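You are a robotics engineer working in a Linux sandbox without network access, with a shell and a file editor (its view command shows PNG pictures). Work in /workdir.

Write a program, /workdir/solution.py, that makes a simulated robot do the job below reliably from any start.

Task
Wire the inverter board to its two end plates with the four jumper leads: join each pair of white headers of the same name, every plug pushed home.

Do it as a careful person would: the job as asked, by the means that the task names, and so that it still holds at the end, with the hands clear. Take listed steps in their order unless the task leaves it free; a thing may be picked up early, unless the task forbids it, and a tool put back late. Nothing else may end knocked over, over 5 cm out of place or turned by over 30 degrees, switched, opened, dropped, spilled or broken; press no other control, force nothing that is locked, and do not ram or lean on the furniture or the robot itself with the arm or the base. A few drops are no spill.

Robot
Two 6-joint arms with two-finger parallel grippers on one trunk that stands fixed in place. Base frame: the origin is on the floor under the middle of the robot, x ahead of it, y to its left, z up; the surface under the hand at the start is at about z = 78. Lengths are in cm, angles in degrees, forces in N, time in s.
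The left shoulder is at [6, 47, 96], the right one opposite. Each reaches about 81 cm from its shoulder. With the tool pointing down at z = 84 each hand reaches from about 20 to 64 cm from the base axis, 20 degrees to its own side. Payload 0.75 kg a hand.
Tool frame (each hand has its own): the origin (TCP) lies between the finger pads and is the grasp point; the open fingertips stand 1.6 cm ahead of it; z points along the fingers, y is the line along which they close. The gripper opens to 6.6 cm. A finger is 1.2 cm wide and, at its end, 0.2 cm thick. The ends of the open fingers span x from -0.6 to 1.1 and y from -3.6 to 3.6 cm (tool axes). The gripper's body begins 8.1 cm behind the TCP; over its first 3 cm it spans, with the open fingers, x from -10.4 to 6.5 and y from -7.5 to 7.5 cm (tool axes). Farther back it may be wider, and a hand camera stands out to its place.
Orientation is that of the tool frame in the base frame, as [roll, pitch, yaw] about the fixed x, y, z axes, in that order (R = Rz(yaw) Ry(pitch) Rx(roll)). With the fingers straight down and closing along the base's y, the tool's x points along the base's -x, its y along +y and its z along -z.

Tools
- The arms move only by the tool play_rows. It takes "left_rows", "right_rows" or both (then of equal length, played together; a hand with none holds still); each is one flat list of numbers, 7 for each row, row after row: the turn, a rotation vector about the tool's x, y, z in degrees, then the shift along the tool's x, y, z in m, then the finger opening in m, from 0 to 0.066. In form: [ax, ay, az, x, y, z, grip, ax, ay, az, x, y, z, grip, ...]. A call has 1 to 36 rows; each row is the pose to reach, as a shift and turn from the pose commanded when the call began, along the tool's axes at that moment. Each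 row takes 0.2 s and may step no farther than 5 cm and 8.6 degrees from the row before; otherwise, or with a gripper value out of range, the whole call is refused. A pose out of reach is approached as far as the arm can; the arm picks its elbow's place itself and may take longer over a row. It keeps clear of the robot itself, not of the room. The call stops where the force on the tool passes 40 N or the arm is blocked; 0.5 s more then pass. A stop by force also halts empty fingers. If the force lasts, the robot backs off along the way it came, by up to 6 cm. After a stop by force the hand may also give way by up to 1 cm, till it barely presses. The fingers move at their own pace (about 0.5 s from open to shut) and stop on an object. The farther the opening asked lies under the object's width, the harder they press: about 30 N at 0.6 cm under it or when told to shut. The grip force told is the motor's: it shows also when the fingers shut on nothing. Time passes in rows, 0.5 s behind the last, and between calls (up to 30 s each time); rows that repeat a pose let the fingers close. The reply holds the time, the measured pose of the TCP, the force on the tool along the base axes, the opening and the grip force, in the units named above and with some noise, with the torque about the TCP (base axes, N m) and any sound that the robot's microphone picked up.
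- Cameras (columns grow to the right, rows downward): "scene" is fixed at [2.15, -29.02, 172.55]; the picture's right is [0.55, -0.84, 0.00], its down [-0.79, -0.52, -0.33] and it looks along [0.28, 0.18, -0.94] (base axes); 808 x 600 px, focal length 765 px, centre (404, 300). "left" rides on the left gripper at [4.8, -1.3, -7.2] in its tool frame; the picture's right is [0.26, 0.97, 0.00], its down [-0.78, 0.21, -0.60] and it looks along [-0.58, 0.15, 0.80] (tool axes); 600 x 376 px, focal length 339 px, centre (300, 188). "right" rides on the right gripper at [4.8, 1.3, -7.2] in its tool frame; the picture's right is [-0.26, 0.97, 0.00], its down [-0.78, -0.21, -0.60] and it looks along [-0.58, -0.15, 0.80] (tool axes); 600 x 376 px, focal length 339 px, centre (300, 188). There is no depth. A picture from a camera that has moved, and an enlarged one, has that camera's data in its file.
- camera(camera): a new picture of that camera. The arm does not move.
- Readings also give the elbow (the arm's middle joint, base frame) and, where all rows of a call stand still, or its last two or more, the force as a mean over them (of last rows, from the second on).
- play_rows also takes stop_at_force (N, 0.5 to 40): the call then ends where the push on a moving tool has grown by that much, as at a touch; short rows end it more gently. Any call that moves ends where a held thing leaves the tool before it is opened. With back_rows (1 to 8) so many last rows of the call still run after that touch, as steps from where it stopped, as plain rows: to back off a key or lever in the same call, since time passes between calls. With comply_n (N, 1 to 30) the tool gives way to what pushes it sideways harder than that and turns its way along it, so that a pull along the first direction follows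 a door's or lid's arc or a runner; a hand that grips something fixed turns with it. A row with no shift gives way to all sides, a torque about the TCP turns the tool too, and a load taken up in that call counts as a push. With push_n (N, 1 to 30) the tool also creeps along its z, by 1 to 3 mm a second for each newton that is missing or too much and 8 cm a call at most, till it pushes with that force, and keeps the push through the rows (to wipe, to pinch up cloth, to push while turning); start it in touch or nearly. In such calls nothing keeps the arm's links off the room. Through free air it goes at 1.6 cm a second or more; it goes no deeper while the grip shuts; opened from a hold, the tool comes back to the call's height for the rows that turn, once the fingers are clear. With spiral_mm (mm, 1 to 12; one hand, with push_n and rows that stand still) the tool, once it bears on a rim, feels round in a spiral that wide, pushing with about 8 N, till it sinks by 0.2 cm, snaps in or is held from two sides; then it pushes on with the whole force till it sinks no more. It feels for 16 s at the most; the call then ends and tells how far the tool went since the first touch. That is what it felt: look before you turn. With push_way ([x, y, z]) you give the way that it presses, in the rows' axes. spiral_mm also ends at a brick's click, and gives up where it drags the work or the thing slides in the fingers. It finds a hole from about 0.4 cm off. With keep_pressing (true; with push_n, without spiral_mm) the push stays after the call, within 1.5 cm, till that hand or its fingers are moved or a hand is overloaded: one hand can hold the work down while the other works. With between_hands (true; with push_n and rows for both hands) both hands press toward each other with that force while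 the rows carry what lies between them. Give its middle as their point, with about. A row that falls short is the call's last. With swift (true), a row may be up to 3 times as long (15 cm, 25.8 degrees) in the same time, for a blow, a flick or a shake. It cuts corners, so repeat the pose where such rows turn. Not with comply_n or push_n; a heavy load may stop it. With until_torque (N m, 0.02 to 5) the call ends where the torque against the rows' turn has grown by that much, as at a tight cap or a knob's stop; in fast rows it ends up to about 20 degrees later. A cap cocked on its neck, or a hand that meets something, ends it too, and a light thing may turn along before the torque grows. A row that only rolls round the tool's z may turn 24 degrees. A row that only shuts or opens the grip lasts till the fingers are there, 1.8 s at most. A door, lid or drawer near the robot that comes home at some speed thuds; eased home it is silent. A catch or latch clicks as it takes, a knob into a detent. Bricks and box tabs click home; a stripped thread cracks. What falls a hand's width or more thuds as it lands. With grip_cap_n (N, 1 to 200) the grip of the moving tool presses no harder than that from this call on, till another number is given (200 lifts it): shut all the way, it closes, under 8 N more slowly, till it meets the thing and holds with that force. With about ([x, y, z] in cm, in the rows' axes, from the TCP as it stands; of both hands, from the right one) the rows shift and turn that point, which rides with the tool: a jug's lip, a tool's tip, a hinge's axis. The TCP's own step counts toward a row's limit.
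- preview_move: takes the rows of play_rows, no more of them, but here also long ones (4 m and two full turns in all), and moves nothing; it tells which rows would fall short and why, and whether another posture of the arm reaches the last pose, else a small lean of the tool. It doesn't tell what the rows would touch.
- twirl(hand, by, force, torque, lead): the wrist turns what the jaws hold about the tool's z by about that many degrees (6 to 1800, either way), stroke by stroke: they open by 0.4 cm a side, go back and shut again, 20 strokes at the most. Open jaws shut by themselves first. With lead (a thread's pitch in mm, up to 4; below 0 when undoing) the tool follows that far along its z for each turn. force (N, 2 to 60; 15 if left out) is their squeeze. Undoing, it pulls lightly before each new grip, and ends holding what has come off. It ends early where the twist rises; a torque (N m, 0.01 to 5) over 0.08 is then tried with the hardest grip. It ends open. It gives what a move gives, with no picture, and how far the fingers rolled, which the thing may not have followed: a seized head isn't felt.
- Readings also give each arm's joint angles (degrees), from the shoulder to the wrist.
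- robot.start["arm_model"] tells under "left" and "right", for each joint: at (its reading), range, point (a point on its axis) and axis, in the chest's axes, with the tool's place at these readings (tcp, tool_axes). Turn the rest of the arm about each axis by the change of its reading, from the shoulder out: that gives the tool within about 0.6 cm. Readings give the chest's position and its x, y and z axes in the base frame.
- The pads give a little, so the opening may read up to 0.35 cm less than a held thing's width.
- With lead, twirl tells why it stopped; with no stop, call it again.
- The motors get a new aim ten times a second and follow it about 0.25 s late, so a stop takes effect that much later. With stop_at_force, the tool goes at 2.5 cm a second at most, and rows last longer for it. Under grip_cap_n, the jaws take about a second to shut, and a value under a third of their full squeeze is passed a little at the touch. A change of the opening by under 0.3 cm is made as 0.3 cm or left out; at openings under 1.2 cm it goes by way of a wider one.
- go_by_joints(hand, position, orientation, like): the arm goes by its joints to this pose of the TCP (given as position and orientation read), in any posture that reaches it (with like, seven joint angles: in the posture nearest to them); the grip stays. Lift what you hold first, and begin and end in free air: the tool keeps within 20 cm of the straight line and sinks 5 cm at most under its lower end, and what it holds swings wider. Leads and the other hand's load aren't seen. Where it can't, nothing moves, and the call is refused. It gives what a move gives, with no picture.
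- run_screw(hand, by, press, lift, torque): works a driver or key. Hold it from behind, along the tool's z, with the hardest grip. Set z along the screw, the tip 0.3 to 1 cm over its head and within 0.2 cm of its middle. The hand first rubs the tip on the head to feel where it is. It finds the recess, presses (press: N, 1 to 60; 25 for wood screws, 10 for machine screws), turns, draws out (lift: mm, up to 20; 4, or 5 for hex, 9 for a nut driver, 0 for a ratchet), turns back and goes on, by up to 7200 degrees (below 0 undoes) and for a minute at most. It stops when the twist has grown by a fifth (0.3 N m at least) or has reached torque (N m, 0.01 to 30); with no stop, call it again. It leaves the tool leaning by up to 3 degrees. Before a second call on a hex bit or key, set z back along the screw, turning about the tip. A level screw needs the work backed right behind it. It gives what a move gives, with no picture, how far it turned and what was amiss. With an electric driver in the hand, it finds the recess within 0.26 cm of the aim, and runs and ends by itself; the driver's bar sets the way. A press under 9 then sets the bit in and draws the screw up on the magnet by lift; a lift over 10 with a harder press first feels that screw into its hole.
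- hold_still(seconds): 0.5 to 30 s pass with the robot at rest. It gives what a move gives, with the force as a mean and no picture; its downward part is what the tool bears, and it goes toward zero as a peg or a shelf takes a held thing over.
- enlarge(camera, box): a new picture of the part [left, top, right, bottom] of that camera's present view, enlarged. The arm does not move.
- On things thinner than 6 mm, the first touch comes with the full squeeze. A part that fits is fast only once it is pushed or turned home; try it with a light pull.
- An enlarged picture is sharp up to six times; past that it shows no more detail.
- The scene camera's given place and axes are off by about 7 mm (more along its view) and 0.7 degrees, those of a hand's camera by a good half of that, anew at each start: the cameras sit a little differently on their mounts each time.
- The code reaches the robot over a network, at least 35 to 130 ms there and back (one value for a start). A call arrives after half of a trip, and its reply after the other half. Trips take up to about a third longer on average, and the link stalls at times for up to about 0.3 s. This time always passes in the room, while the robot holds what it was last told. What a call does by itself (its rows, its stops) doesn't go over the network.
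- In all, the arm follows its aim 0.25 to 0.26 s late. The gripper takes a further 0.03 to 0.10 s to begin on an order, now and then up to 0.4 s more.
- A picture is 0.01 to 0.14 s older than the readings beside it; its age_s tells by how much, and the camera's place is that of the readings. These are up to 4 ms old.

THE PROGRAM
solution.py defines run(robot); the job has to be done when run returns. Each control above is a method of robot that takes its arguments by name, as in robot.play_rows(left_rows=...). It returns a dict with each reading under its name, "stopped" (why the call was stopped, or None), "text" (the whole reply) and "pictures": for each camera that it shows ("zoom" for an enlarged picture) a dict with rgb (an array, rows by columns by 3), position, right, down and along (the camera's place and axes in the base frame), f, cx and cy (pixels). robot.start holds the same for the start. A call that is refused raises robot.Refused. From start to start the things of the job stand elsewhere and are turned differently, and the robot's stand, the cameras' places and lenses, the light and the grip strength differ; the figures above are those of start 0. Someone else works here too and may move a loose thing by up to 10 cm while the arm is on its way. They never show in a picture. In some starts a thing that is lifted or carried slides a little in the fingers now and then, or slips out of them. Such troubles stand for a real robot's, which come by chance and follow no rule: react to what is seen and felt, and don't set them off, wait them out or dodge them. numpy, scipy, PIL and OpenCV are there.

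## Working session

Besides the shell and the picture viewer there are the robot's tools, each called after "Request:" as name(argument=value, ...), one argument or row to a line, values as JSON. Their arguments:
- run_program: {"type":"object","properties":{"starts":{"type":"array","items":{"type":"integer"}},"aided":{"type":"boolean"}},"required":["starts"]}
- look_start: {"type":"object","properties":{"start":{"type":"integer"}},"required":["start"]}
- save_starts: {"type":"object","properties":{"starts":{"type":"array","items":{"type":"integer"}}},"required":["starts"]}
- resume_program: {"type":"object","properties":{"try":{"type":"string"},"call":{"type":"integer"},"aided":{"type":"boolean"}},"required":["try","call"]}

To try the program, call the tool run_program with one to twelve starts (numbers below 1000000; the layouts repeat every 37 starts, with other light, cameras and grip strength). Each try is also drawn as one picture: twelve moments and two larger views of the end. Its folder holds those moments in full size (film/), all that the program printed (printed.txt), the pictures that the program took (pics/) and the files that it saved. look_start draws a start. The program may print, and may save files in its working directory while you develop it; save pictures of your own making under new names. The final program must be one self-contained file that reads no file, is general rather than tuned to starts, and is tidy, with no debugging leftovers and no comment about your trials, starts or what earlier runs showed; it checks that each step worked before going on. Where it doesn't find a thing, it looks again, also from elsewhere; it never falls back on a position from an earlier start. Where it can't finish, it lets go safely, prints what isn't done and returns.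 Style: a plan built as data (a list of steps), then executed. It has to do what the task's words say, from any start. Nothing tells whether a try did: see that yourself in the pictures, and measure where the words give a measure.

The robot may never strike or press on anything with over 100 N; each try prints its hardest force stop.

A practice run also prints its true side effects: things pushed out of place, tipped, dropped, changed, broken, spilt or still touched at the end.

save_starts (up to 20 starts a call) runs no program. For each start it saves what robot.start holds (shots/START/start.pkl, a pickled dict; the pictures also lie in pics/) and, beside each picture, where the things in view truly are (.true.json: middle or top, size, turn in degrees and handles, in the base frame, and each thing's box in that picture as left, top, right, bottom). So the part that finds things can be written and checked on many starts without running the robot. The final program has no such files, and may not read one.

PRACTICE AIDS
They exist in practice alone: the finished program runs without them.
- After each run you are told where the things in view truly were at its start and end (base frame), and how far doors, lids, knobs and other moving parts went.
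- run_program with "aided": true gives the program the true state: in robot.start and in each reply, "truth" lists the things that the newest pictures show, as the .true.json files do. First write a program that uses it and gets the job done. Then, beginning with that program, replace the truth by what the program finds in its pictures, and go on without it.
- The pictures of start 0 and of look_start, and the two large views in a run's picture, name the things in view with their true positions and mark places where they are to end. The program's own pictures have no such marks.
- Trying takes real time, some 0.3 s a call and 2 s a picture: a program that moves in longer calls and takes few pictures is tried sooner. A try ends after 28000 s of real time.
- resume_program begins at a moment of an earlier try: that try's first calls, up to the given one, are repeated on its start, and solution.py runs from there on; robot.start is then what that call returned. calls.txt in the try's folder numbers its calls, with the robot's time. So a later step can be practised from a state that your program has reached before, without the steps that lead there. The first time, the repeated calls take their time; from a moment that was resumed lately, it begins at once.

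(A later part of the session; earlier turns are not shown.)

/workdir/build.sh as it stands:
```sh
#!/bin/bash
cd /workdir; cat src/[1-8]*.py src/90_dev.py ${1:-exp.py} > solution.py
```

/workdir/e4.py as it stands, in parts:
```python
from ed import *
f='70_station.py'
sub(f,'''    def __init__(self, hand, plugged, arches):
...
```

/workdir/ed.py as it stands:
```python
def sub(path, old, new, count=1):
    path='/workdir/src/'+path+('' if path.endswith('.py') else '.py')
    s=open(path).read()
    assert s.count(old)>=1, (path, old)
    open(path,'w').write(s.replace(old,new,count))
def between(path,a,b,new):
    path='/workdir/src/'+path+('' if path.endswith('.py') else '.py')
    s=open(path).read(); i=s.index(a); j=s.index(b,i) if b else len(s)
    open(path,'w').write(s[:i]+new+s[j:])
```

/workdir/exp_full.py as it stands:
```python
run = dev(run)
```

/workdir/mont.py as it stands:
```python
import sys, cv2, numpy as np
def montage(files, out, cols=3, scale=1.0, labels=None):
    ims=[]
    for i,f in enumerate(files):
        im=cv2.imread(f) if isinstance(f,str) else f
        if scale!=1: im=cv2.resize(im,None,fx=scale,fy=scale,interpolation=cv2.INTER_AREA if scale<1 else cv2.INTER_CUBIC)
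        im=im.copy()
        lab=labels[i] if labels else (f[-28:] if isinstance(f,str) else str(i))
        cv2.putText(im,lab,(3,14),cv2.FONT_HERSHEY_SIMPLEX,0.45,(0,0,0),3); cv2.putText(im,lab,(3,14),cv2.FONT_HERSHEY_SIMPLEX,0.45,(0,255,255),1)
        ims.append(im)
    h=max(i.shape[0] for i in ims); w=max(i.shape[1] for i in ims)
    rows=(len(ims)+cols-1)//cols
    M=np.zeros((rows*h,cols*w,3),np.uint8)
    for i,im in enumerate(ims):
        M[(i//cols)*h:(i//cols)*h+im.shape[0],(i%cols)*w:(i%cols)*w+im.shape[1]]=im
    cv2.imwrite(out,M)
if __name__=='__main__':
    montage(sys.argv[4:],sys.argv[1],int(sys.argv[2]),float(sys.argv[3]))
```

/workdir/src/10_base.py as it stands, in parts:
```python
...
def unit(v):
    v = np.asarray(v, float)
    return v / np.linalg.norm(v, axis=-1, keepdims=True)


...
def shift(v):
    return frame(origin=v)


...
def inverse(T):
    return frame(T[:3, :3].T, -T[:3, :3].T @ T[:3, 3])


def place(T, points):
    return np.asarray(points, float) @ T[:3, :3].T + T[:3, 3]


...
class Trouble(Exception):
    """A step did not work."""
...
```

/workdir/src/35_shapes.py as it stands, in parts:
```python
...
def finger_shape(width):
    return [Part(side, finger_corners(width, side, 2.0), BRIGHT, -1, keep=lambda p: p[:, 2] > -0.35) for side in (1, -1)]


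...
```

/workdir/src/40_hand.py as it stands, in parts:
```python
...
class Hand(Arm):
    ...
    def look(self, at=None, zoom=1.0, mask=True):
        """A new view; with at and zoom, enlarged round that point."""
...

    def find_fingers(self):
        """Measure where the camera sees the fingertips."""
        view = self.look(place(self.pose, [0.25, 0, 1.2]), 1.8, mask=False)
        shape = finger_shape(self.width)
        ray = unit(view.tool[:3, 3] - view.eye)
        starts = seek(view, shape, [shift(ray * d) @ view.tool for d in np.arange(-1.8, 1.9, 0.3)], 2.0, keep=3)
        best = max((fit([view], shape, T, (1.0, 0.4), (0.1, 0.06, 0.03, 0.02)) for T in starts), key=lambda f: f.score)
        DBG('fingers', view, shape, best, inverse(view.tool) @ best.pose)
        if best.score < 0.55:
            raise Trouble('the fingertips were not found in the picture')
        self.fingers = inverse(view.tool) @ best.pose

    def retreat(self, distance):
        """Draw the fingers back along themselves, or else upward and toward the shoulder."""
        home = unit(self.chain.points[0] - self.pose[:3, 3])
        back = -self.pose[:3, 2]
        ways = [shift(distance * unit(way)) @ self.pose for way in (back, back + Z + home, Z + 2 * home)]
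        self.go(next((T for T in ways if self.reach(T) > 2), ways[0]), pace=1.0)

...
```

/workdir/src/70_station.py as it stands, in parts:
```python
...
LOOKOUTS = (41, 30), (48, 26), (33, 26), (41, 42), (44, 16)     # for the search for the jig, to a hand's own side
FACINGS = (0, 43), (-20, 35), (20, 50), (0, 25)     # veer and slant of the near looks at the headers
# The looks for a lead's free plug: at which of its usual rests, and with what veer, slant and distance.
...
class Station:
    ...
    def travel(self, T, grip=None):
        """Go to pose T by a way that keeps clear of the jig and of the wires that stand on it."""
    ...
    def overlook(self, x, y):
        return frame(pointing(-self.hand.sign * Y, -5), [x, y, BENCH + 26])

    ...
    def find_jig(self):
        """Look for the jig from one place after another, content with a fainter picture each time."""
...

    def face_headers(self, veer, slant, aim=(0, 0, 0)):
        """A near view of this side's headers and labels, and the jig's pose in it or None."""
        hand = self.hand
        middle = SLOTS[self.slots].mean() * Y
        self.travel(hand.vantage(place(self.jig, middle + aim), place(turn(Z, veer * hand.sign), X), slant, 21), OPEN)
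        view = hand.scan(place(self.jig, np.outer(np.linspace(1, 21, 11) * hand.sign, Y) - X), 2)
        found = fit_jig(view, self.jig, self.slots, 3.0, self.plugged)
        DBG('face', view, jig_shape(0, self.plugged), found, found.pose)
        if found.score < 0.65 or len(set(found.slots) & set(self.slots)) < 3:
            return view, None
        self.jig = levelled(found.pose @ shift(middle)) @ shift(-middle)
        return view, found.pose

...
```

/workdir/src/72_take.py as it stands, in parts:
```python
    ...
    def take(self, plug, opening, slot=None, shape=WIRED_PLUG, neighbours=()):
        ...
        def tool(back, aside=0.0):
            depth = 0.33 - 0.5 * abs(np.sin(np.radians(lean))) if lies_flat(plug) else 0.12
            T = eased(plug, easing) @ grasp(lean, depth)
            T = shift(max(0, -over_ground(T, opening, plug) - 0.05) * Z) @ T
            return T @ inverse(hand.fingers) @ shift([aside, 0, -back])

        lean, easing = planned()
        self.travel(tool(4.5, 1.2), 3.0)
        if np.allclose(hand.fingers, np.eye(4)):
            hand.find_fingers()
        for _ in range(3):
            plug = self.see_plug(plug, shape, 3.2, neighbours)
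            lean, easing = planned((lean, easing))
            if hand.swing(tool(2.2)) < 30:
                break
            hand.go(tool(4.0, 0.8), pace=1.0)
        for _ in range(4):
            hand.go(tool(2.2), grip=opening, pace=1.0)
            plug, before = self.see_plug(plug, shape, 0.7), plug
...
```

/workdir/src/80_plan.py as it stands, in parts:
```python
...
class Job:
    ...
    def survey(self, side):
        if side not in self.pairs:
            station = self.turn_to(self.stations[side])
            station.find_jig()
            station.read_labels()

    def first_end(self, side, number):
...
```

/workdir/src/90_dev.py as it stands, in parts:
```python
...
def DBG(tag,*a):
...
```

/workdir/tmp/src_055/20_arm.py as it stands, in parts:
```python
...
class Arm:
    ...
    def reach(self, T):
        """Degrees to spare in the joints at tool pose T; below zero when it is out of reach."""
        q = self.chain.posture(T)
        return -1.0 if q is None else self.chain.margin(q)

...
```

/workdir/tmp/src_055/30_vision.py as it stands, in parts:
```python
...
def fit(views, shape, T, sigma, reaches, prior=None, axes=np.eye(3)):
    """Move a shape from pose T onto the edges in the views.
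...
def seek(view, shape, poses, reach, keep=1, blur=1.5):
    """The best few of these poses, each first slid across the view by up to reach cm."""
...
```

```bash
cd /workdir && python3 mont.py tmp/m.png 2 1.0 runs/061_start67/dbg_166_fingers.jpg runs/061_start91/dbg_186_fingers.jpg runs/060_start67/dbg_024_fingers.jpg runs/061_start106/dbg_141_fingers.jpg; grep -h "\] fingers" runs/0[45]*/trace.txt | awk '{print $3}' | sort -n | uniq -c; cat src/30_vision.py
```

```text
      1 0.34
      1 0.61
      1 0.66
      1 0.70
      1 0.71
      2 0.73
      2 0.75
      1 0.77
      1 0.78
      1 0.83
      1 0.84
      3 0.85
      1 0.86
      5 0.89
      2 0.90
      4 0.91
      4 0.92
      8 0.93
     10 0.94
     11 0.95
     53 0.96
     29 0.97


# ---------------------------------------------------------------- fitting shapes to pictures

WHITE, BRIGHT, GREEN = 0, 1, 2      # channels: the least and the greatest of the three colours, and green
BORDER = 150                        # the farthest that an outline is slid, in pixels


class View:
    """A picture with its camera. What is found in it is in the base frame as that hand reads it."""

    def __init__(self, picture):
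        self.rgb = np.asarray(picture['rgb'], np.float32)
        axes = np.array([picture['right'], picture['down'], picture['along']], float).T
        self.pose = frame(Rotation.from_matrix(axes).as_matrix(), picture['position'])
        self.eye = self.pose[:3, 3]
        self.f = float(picture['f'])
        self.centre = np.array([picture['cx'], picture['cy']], float)
        self.size = np.array(self.rgb.shape[1::-1])
        smooth = cv2.GaussianBlur(self.rgb, (0, 0), 0.7)
        self.channels = [smooth.min(2), smooth.max(2), smooth[..., 1].copy()]
        self.hidden = np.zeros(self.rgb.shape[:2], np.uint8)
        self.slopes = {}

    def local(self, points):
        return (np.asarray(points, float) - self.eye) @ self.pose[:3, :3]

    def pixels(self, points):
        p = self.local(points)
        return self.centre + self.f * p[..., :2] / np.maximum(p[..., 2:], 0.3)

    def rays(self, pixels):
        flat = (np.asarray(pixels, float) - self.centre) / self.f
        return unit(np.concatenate([flat, np.ones_like(flat[..., :1])], -1)) @ self.pose[:3, :3].T

    def on_level(self, pixels, height):
        rays = self.rays(pixels)
        return self.eye + rays * (height - self.eye[2]) / np.minimum(rays[..., 2:], -1e-3)

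    def scale(self, point):
        """Pixels per cm at a point."""
        return self.f / max(self.local(point)[2], 0.3)

    def hide(self, corners, margin=3):
        """Mark the part of the picture that a convex body covers."""
        hull = cv2.convexHull(np.clip(self.pixels(corners), -2e4, 2e4).astype(np.int32))
        cv2.fillConvexPoly(self.hidden, hull, 1)
        cv2.polylines(self.hidden, [hull], True, 1, 2 * margin)

    def shows(self, pixels, border=3):
        inside = np.all((pixels > border) & (pixels < self.size - border), -1)
        u = np.clip(pixels, 0, self.size - 1).astype(int)
        return inside & (self.hidden[u[..., 1], u[..., 0]] == 0)

    def slope(self, channel, blur):
        """The channel's gradient, squashed to a length under one, with an empty border."""
        if (channel, blur) not in self.slopes:
            image = cv2.GaussianBlur(self.channels[channel], (0, 0), blur)
            g = np.dstack([cv2.Sobel(image, -1, 1, 0, scale=1 / 8), cv2.Sobel(image, -1, 0, 1, scale=1 / 8)])
            g /= np.linalg.norm(g, axis=2, keepdims=True) + 8 / blur
            g[self.hidden > 0] = 0
            self.slopes[channel, blur] = np.pad(g, ((BORDER, BORDER), (BORDER, BORDER), (0, 0)))
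        return self.slopes[channel, blur]


def lookup(image, pixels):
    u = (pixels - 0.5).astype(np.float32)
    return cv2.remap(image, u[..., 0], u[..., 1], cv2.INTER_LINEAR, borderMode=cv2.BORDER_REPLICATE)


class Part:
    """A convex piece of a shape, lighter (sign 1) or darker (-1) than what lies round it."""

    def __init__(self, name, corners, channel=WHITE, sign=1, facing=None, behind=(), keep=None):
        self.name, self.corners = name, np.array(corners, float)
        self.channel, self.sign, self.facing, self.behind, self.keep = channel, sign, facing, behind, keep


def moved(shape, T, tag):
    """A copy of a shape at pose T, with its parts' names tagged."""
    return [Part((tag, part.name), place(T, part.corners), part.channel, part.sign,
                 None if part.facing is None else T[:3, :3] @ part.facing, [(tag, name) for name in part.behind])
            for part in shape]


def block(x, y, z, bevel=0.0):
    """Corners of a box with bevelled edges, given its three ranges."""
    corners = []
    for ends in itertools.product((0, 1), repeat=3):
        corner = np.array([span[end] for span, end in zip((x, y, z), ends)], float)
        inward = bevel * (1 - 2 * np.array(ends))
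        corners += [corner + inward * (1 - axis) for axis in np.eye(3)] if bevel else [corner]
    return np.array(corners)


def outside(hull, pixels, margin):
    """Which pixels lie farther than margin outside a convex polygon."""
    edges = np.roll(hull, -1, 0) - hull
    normals = edges[:, ::-1] * [1, -1] / (np.linalg.norm(edges, axis=1, keepdims=True) + 1e-9)
    normals *= np.sign(np.sum(normals * (hull - hull.mean(0)), 1, keepdims=True))
    return np.max(np.sum((pixels[:, None] - hull) * normals, 2), 1) > margin


class Outline:
    """Points on the edges that a shape at pose T shows in a view, with their light-to-dark normals."""

    def __init__(self, view, shape, T, spacing=4.0):
        hulls, rows = {}, [np.zeros((0, 7))]
        for part in shape:
            world = place(T, part.corners)
            flat = view.pixels(world)
            if view.local(world)[:, 2].min() < 1.5 or (flat.max(0) < 0).any() or (flat.min(0) > view.size).any():
                continue
            if part.facing is not None and unit(view.eye - world[0]) @ T[:3, :3] @ part.facing < 0.12:
                continue
            order = cv2.convexHull(flat.astype(np.float32), returnPoints=False).ravel()
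            hulls[part.name] = part.corners[order], flat[order]
        for index, part in enumerate(shape):
            if part.name not in hulls:
                continue
            corners, flat = hulls[part.name]
            along = np.roll(flat, -1, 0) - flat
            lengths = np.linalg.norm(along, axis=1)
            counts = np.where(lengths > 4, np.clip(lengths // spacing, 1, 60), 0).astype(int)
            edge = np.repeat(np.arange(len(flat)), counts)
            if not len(edge):
                continue
            share = np.concatenate([(np.arange(n) + 0.75) / (n + 0.5) for n in counts])[:, None]
            points = corners[edge] + share * (np.roll(corners, -1, 0) - corners)[edge]
            normals = along[edge, ::-1] * [1, -1] / lengths[edge, None]
            normals *= part.sign * np.sign(np.sum(normals * (flat[edge] - flat.mean(0)), 1, keepdims=True))
            pixels = view.pixels(place(T, points))
            good = view.shows(pixels)
            for name in part.behind:
                if name in hulls:
                    good &= outside(hulls[name][1], pixels, 1.5)
            if part.keep:
                good &= part.keep(points)
            rows.append(np.c_[points, normals, np.full((len(edge), 2), [part.channel, index])][good])
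        table = np.vstack(rows)
        self.view, self.points, self.normals = view, table[:, :3], table[:, 3:5]
        self.channel, self.part = table[:, 5].astype(int), table[:, 6].astype(int)
        self.pixels = view.pixels(place(T, self.points))

    def measure(self, reach):
        """For each point, how far along its normal the picture's edge lies (nan where there is none)."""
        if not len(self.points):
            return np.zeros(0)
        steps = np.arange(-reach - 1.5, reach + 1.51, 0.5)
        line = self.pixels[:, None] + self.normals[:, None] * steps[:, None]
        side = self.normals[:, None, ::-1] * [1, -1]
        profile = np.zeros(line.shape[:2])
        for channel in np.unique(self.channel):
            rows = self.channel == channel
            profile[rows] = sum(lookup(self.view.channels[channel], line[rows] + k * side[rows]) for k in (-1.5, 0, 1.5)) / 3
        drop, steps = (profile[:, :-4] - profile[:, 4:]) / 2, steps[2:-2]
        before, here, after = drop[:, :-2], drop[:, 1:-1], drop[:, 2:]
        merit = np.where((here >= before) & (here > after) & (here > 2.0), np.sqrt(np.abs(here)), 0)
        merit = merit * np.exp(-0.5 * (steps[1:-1] / reach) ** 2)
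        best = np.arange(len(drop)), merit.argmax(1)
        fine = 0.25 * (before[best] - after[best]) / np.minimum(before[best] - 2 * here[best] + after[best], -1e-6)
        return np.where(merit[best] > 0, steps[1:-1][best[1]] + fine, np.nan)

    def slide(self, reach, blur):
        """The shift in the picture that best lays the outline on edges, and how well (0 to 1)."""
        reach = int(reach)
        total = np.zeros((2 * reach + 1, 2 * reach + 1), np.float32)
        for channel in np.unique(self.channel):
            slope = self.view.slope(channel, blur)
            rows = self.channel == channel
            for (u, v), normal in zip(self.pixels[rows].astype(int) + BORDER - reach, self.normals[rows].astype(np.float32)):
                total += np.maximum(-slope[v:v + 2 * reach + 1, u:u + 2 * reach + 1] @ normal, 0) ** 2
        v, u = np.unravel_index(total.argmax(), total.shape)
        return np.array([u - reach, v - reach], float), total[v, u] / (len(self.points) + 10)


class Fit:
    """A pose found by fit(), with the share of each part's outline that lies on edges."""

    def __init__(self, pose, shape, parts, hits):
        self.pose = pose
        self.score = hits.sum() / (len(hits) + 5)
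        self.merit = 3 * hits.sum() - 2 * len(hits)
        self.parts = {shape[i].name: hits[parts == i].mean() for i in np.unique(parts)}

    def support(self, name, unseen=0.0):
        return self.parts.get(name, unseen)


def fit(views, shape, T, sigma, reaches, prior=None, axes=np.eye(3)):
    """Move a shape from pose T onto the edges in the views.

    reaches are the search widths (cm) of the rounds; sigma (cm, degrees; along axes) ties the pose to prior.
    """
    prior = T if prior is None else prior
    sigma = np.r_[np.ones(3) * sigma[0], np.radians(np.ones(3) * sigma[1])]
    tie = np.kron(np.eye(2), axes.T) / sigma[:, None]
    bloom = 0.0     # pixels by which light things spread over their edges
    for reach in reaches:
        seen = []
        for view in views:
            outline = Outline(view, shape, T)
            width = max(2.0, reach * view.scale(T[:3, 3]))
            found = outline.measure(width)
            good = np.isfinite(found)
            edges = outline.pixels[good] + outline.normals[good] * found[good, None]
            seen.append((view, outline.points[good], outline.normals[good], edges, max(0.5, width / 4)))
        for _ in range(4):
            rows, wants = [np.c_[tie, np.zeros(6)], np.eye(7)[6:] / 0.3], [tie @ offset(T, prior), [-bloom / 0.3]]
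            for view, points, normals, edges, noise in seen:
                world = place(T, points)
                p = view.local(world)
                pull = np.c_[normals, -np.sum(normals * p[:, :2], 1) / p[:, 2]] * view.f / p[:, 2:] @ view.pose[:3, :3].T
                miss = np.sum((edges - view.pixels(world)) * normals, 1) - bloom
                weight = 1 / (1 + (miss / noise / 1.5) ** 2) / (2 * noise)
                rows.append(np.c_[pull, np.cross(world - T[:3, 3], pull), np.ones(len(p))] * weight[:, None])
                wants.append(miss * weight)
            A = np.vstack(rows)
            step = np.linalg.solve(A.T @ A, A.T @ np.concatenate(wants))
            T, bloom = nudge(T, step), bloom + step[6]
    outlines = [Outline(view, shape, T) for view in views]
    hits = np.concatenate([np.abs(outline.measure(2.5) - bloom) < 1.0 for outline in outlines])
    return Fit(T, shape, np.concatenate([outline.part for outline in outlines]), hits)


def seek(view, shape, poses, reach, keep=1, blur=1.5):
    """The best few of these poses, each first slid across the view by up to reach cm."""
    ranked = []
    for T in poses:
        scale = view.scale(T[:3, 3])
        move, merit = Outline(view, shape, T, 4 * blur).slide(min(reach * scale, BORDER), blur)
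        ranked.append((merit, shift(view.pose[:3, :2] @ move / scale) @ T))
    return [T for _, T in sorted(ranked, key=lambda entry: -entry[0])[:keep]]
```

View /workdir/tmp/m.png

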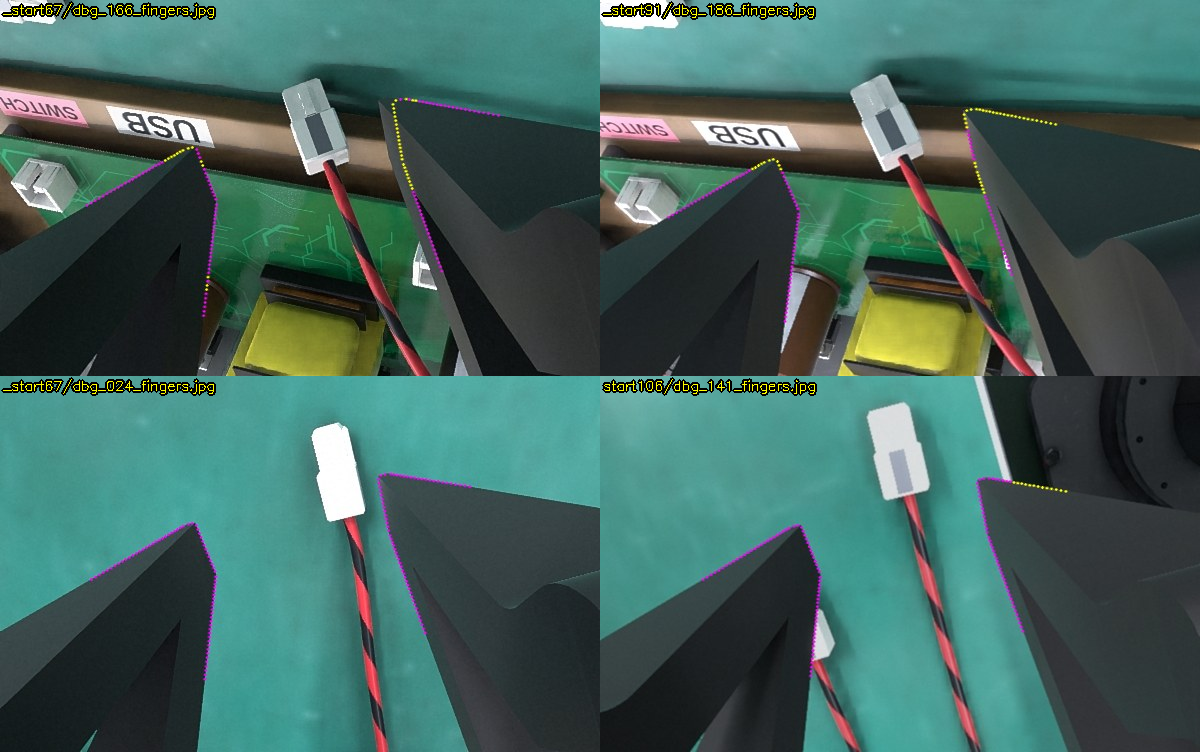

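```bash
cd /workdir && cat > tmp/e.py <<'EOF'
from ed import *
between('40_hand', "    def find_fingers(self):", "    def retreat(", '''    def fit_fingers(self):
        """Where the camera sees the fingertips (in the tool frame as read), and how well."""
        view = self.look(place(self.pose, [0.25, 0, 1.2]), 1.8, mask=False)
        shape = finger_shape(self.width)
        ray = unit(view.tool[:3, 3] - view.eye)
        starts = seek(view, shape, [shift(ray * d) @ view.tool for d in np.arange(-1.8, 1.9, 0.3)], 2.0, keep=3)
        best = max((fit([view], shape, T, (1.0, 0.4), (0.1, 0.06, 0.03, 0.02)) for T in starts), key=lambda f: f.score)
        DBG('fingers', view, shape, best, inverse(view.tool) @ best.pose)
        return inverse(view.tool) @ best.pose, best.score

''')
sub('72_take', '''        if np.allclose(hand.fingers, np.eye(4)):
            hand.find_fingers()
''', '')
sub('70_station', '''    def face_headers(self''', '''    def find_fingers(self):
        """Measure where the camera sees the fingertips: over the mat, at one place after another till they are plain."""
        hand, best = self.hand, 0.0
        for ahead, aside in FINGER_SPOTS:
            pose = shift(-12 * Z) @ self.overlook(*place(self.jig, [ahead, aside * hand.sign, 0])[:2])
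            if best < 0.9 and hand.reach(pose) > 3:
                self.travel(pose, 3.0)
                fingers, score = hand.fit_fingers()
                if score > best:
                    hand.fingers, best = fingers, score
        if best < 0.6:
            raise Trouble('the fingertips were not found in the picture')

    def face_headers(self''')
sub('70_station', "FACINGS = ", "FINGER_SPOTS = (-9, 24), (-8, 33), (-10, 15), (-7, 40)        # over the mat, in the jig's frame\nFACINGS = ")
sub('80_plan', "            station.find_jig()\n", "            station.find_jig()\n            station.find_fingers()\n")
EOF
PYTHONPATH=. python3 tmp/e.py && ./build.sh exp_full.py; awk -F'[][]' '$2>=108 && $2<300' runs/061_start106/trace.txt | grep -E "jig|leads|options|TROUBLE|face" | cut -c1-230; ls runs/061_start106/dbg_1[12]*jig*
```

```text
[124] jig 0.33 [48.47  9.98 85.99  0.69 -0.71  5.25]
[124] TROUBLE the jig was not found
[131] jig 0.79 [48.1   5.19 82.78 -5.8   1.9   2.6 ]
[131] leads 6 [(array([-10.,  -3.]), 2, 0.74, 0), (array([-11.,   9.]), 2, 0.71, 1), (array([-13.,  -6.]), 2, 0.67, 0)]
[131] options [(19.39, array([-14.3 ,  -0.43]), False, 0), (10.83, array([-9.08, 19.72]), False, 0), (26.97, array([-9.54,  7.84]), False, 0), (29.54, array([ -9.71, -12.97]), False, 0), (29.88, array([-13.46, -16.17]), False, 0)]
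[131] TROUBLE a lead of the other side lies on top
[139] jig 0.86 [50.89  7.4  81.94  2.2  -1.42 -2.79]
[139] leads 5 [(array([-10.,  -3.]), 2, 0.78, 0), (array([-13.,  -6.]), 2, 0.72, 0), (array([-10.,   9.]), 1, 0.0, 1)]
[139] options [(10.17, array([-13.35,   4.27]), False, 0), (2.73, array([-13.42, -16.49]), True, 0), (2.83, array([ -9.69, -13.34]), True, 0), (7.73, array([-9.52,  7.42]), False, 0)]
[162] jig 0.86 [50.89  7.38 81.83  2.11 -1.44 -2.72]
[162] leads 6 [(array([-11.,   0.]), 2, 0.74, 0), (array([-10.,  -3.]), 2, 0.73, 0), (array([-10., -16.]), 2, 0.7, 1)]
[162] options [(19.55, array([-12.9 ,  -6.04]), False, 0), (11.07, array([ -8.47, -26.38]), False, 0), (8.6, array([ -9.69, -13.34]), True, 0), (10.72, array([-9.52,  7.43]), False, 0)]
[184] jig 0.87 [50.91  7.38 81.77  2.13 -1.41 -2.73]
[184] leads 6 [(array([-11.,  -0.]), 2, 0.76, 0), (array([-10., -17.]), 2, 0.69, 0), (array([-10., -17.]), 2, 0.67, 2)]
[184] options [(1.26, array([ -8.46, -27.17]), False, 0), (6.92, array([-10.21,  -6.18]), False, 0), (19.5, array([-12.74,  -6.6 ]), False, 0), (11.44, array([-10.5 , -26.95]), False, 0)]
[236] jig 0.86 [48.73  7.42 80.82  3.3  -1.42 -2.1 ] [4 5 6 7]
[286] jig 0.86 [50.96  7.36 81.88  2.11 -1.68 -2.73]
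[286] leads 4 [(array([-11.,  -2.]), 2, 0.67, 0), (array([-11., -17.]), 2, 0.61, 1)]
[286] options [(23.13, array([-10.6,  -6.8]), False, 0), (10.93, array([-11.16, -27.84]), False, 0), (32.45, array([-9.95,  8.52]), False, 0)]
[286] TROUBLE a lead of the other side lies on top
[294] jig 0.81 [48.24  5.18 82.79 -5.91  1.68  2.75]
[294] leads 3 [(array([-11.,  -2.]), 2, 0.66, 0)]
[294] options [(1.63, array([-9.98,  8.9 ]), False, 0), (4.58, array([-11.26, -11.91]), False, 0)]
runs/061_start106/dbg_124_jig.jpg
```

```bash
cd /workdir/runs/061_start106 && python3 ../../mont.py ../../tmp/m.png 1 1.0 dbg_131_leads.jpg dbg_139_leads.jpg dbg_162_leads.jpg dbg_184_leads.jpg dbg_286_leads.jpg; python3 -c "
import cv2; im=cv2.imread('dbg_124_jig.jpg'); cv2.imwrite('../../tmp/m2.png', cv2.resize(im,None,fx=0.6,fy=0.6,interpolation=cv2.INTER_AREA))"; grep -E "\] (jig|face)" trace.txt | head -8
```

```text
[7] jig 0.76 [48.03  4.97 82.84 -5.91  2.07  2.25]
[11] face 0.99 [48.63  7.73 80.55 -4.1   3.43  4.73]
[18] jig 0.84 [51.05  7.44 81.74  1.87 -1.65 -2.67]
[22] face 0.99 [49.07  7.5  81.02  3.07 -0.23 -2.12]
[30] jig 0.73 [49.36  4.82 84.41 -6.34  0.24  2.51]
[79] jig 0.96 [49.2   8.26 80.84 -3.96  1.99  5.43] [0 1 2 3]
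[124] jig 0.33 [48.47  9.98 85.99  0.69 -0.71  5.25]
[131] jig 0.79 [48.1   5.19 82.78 -5.8   1.9   2.6 ]
```

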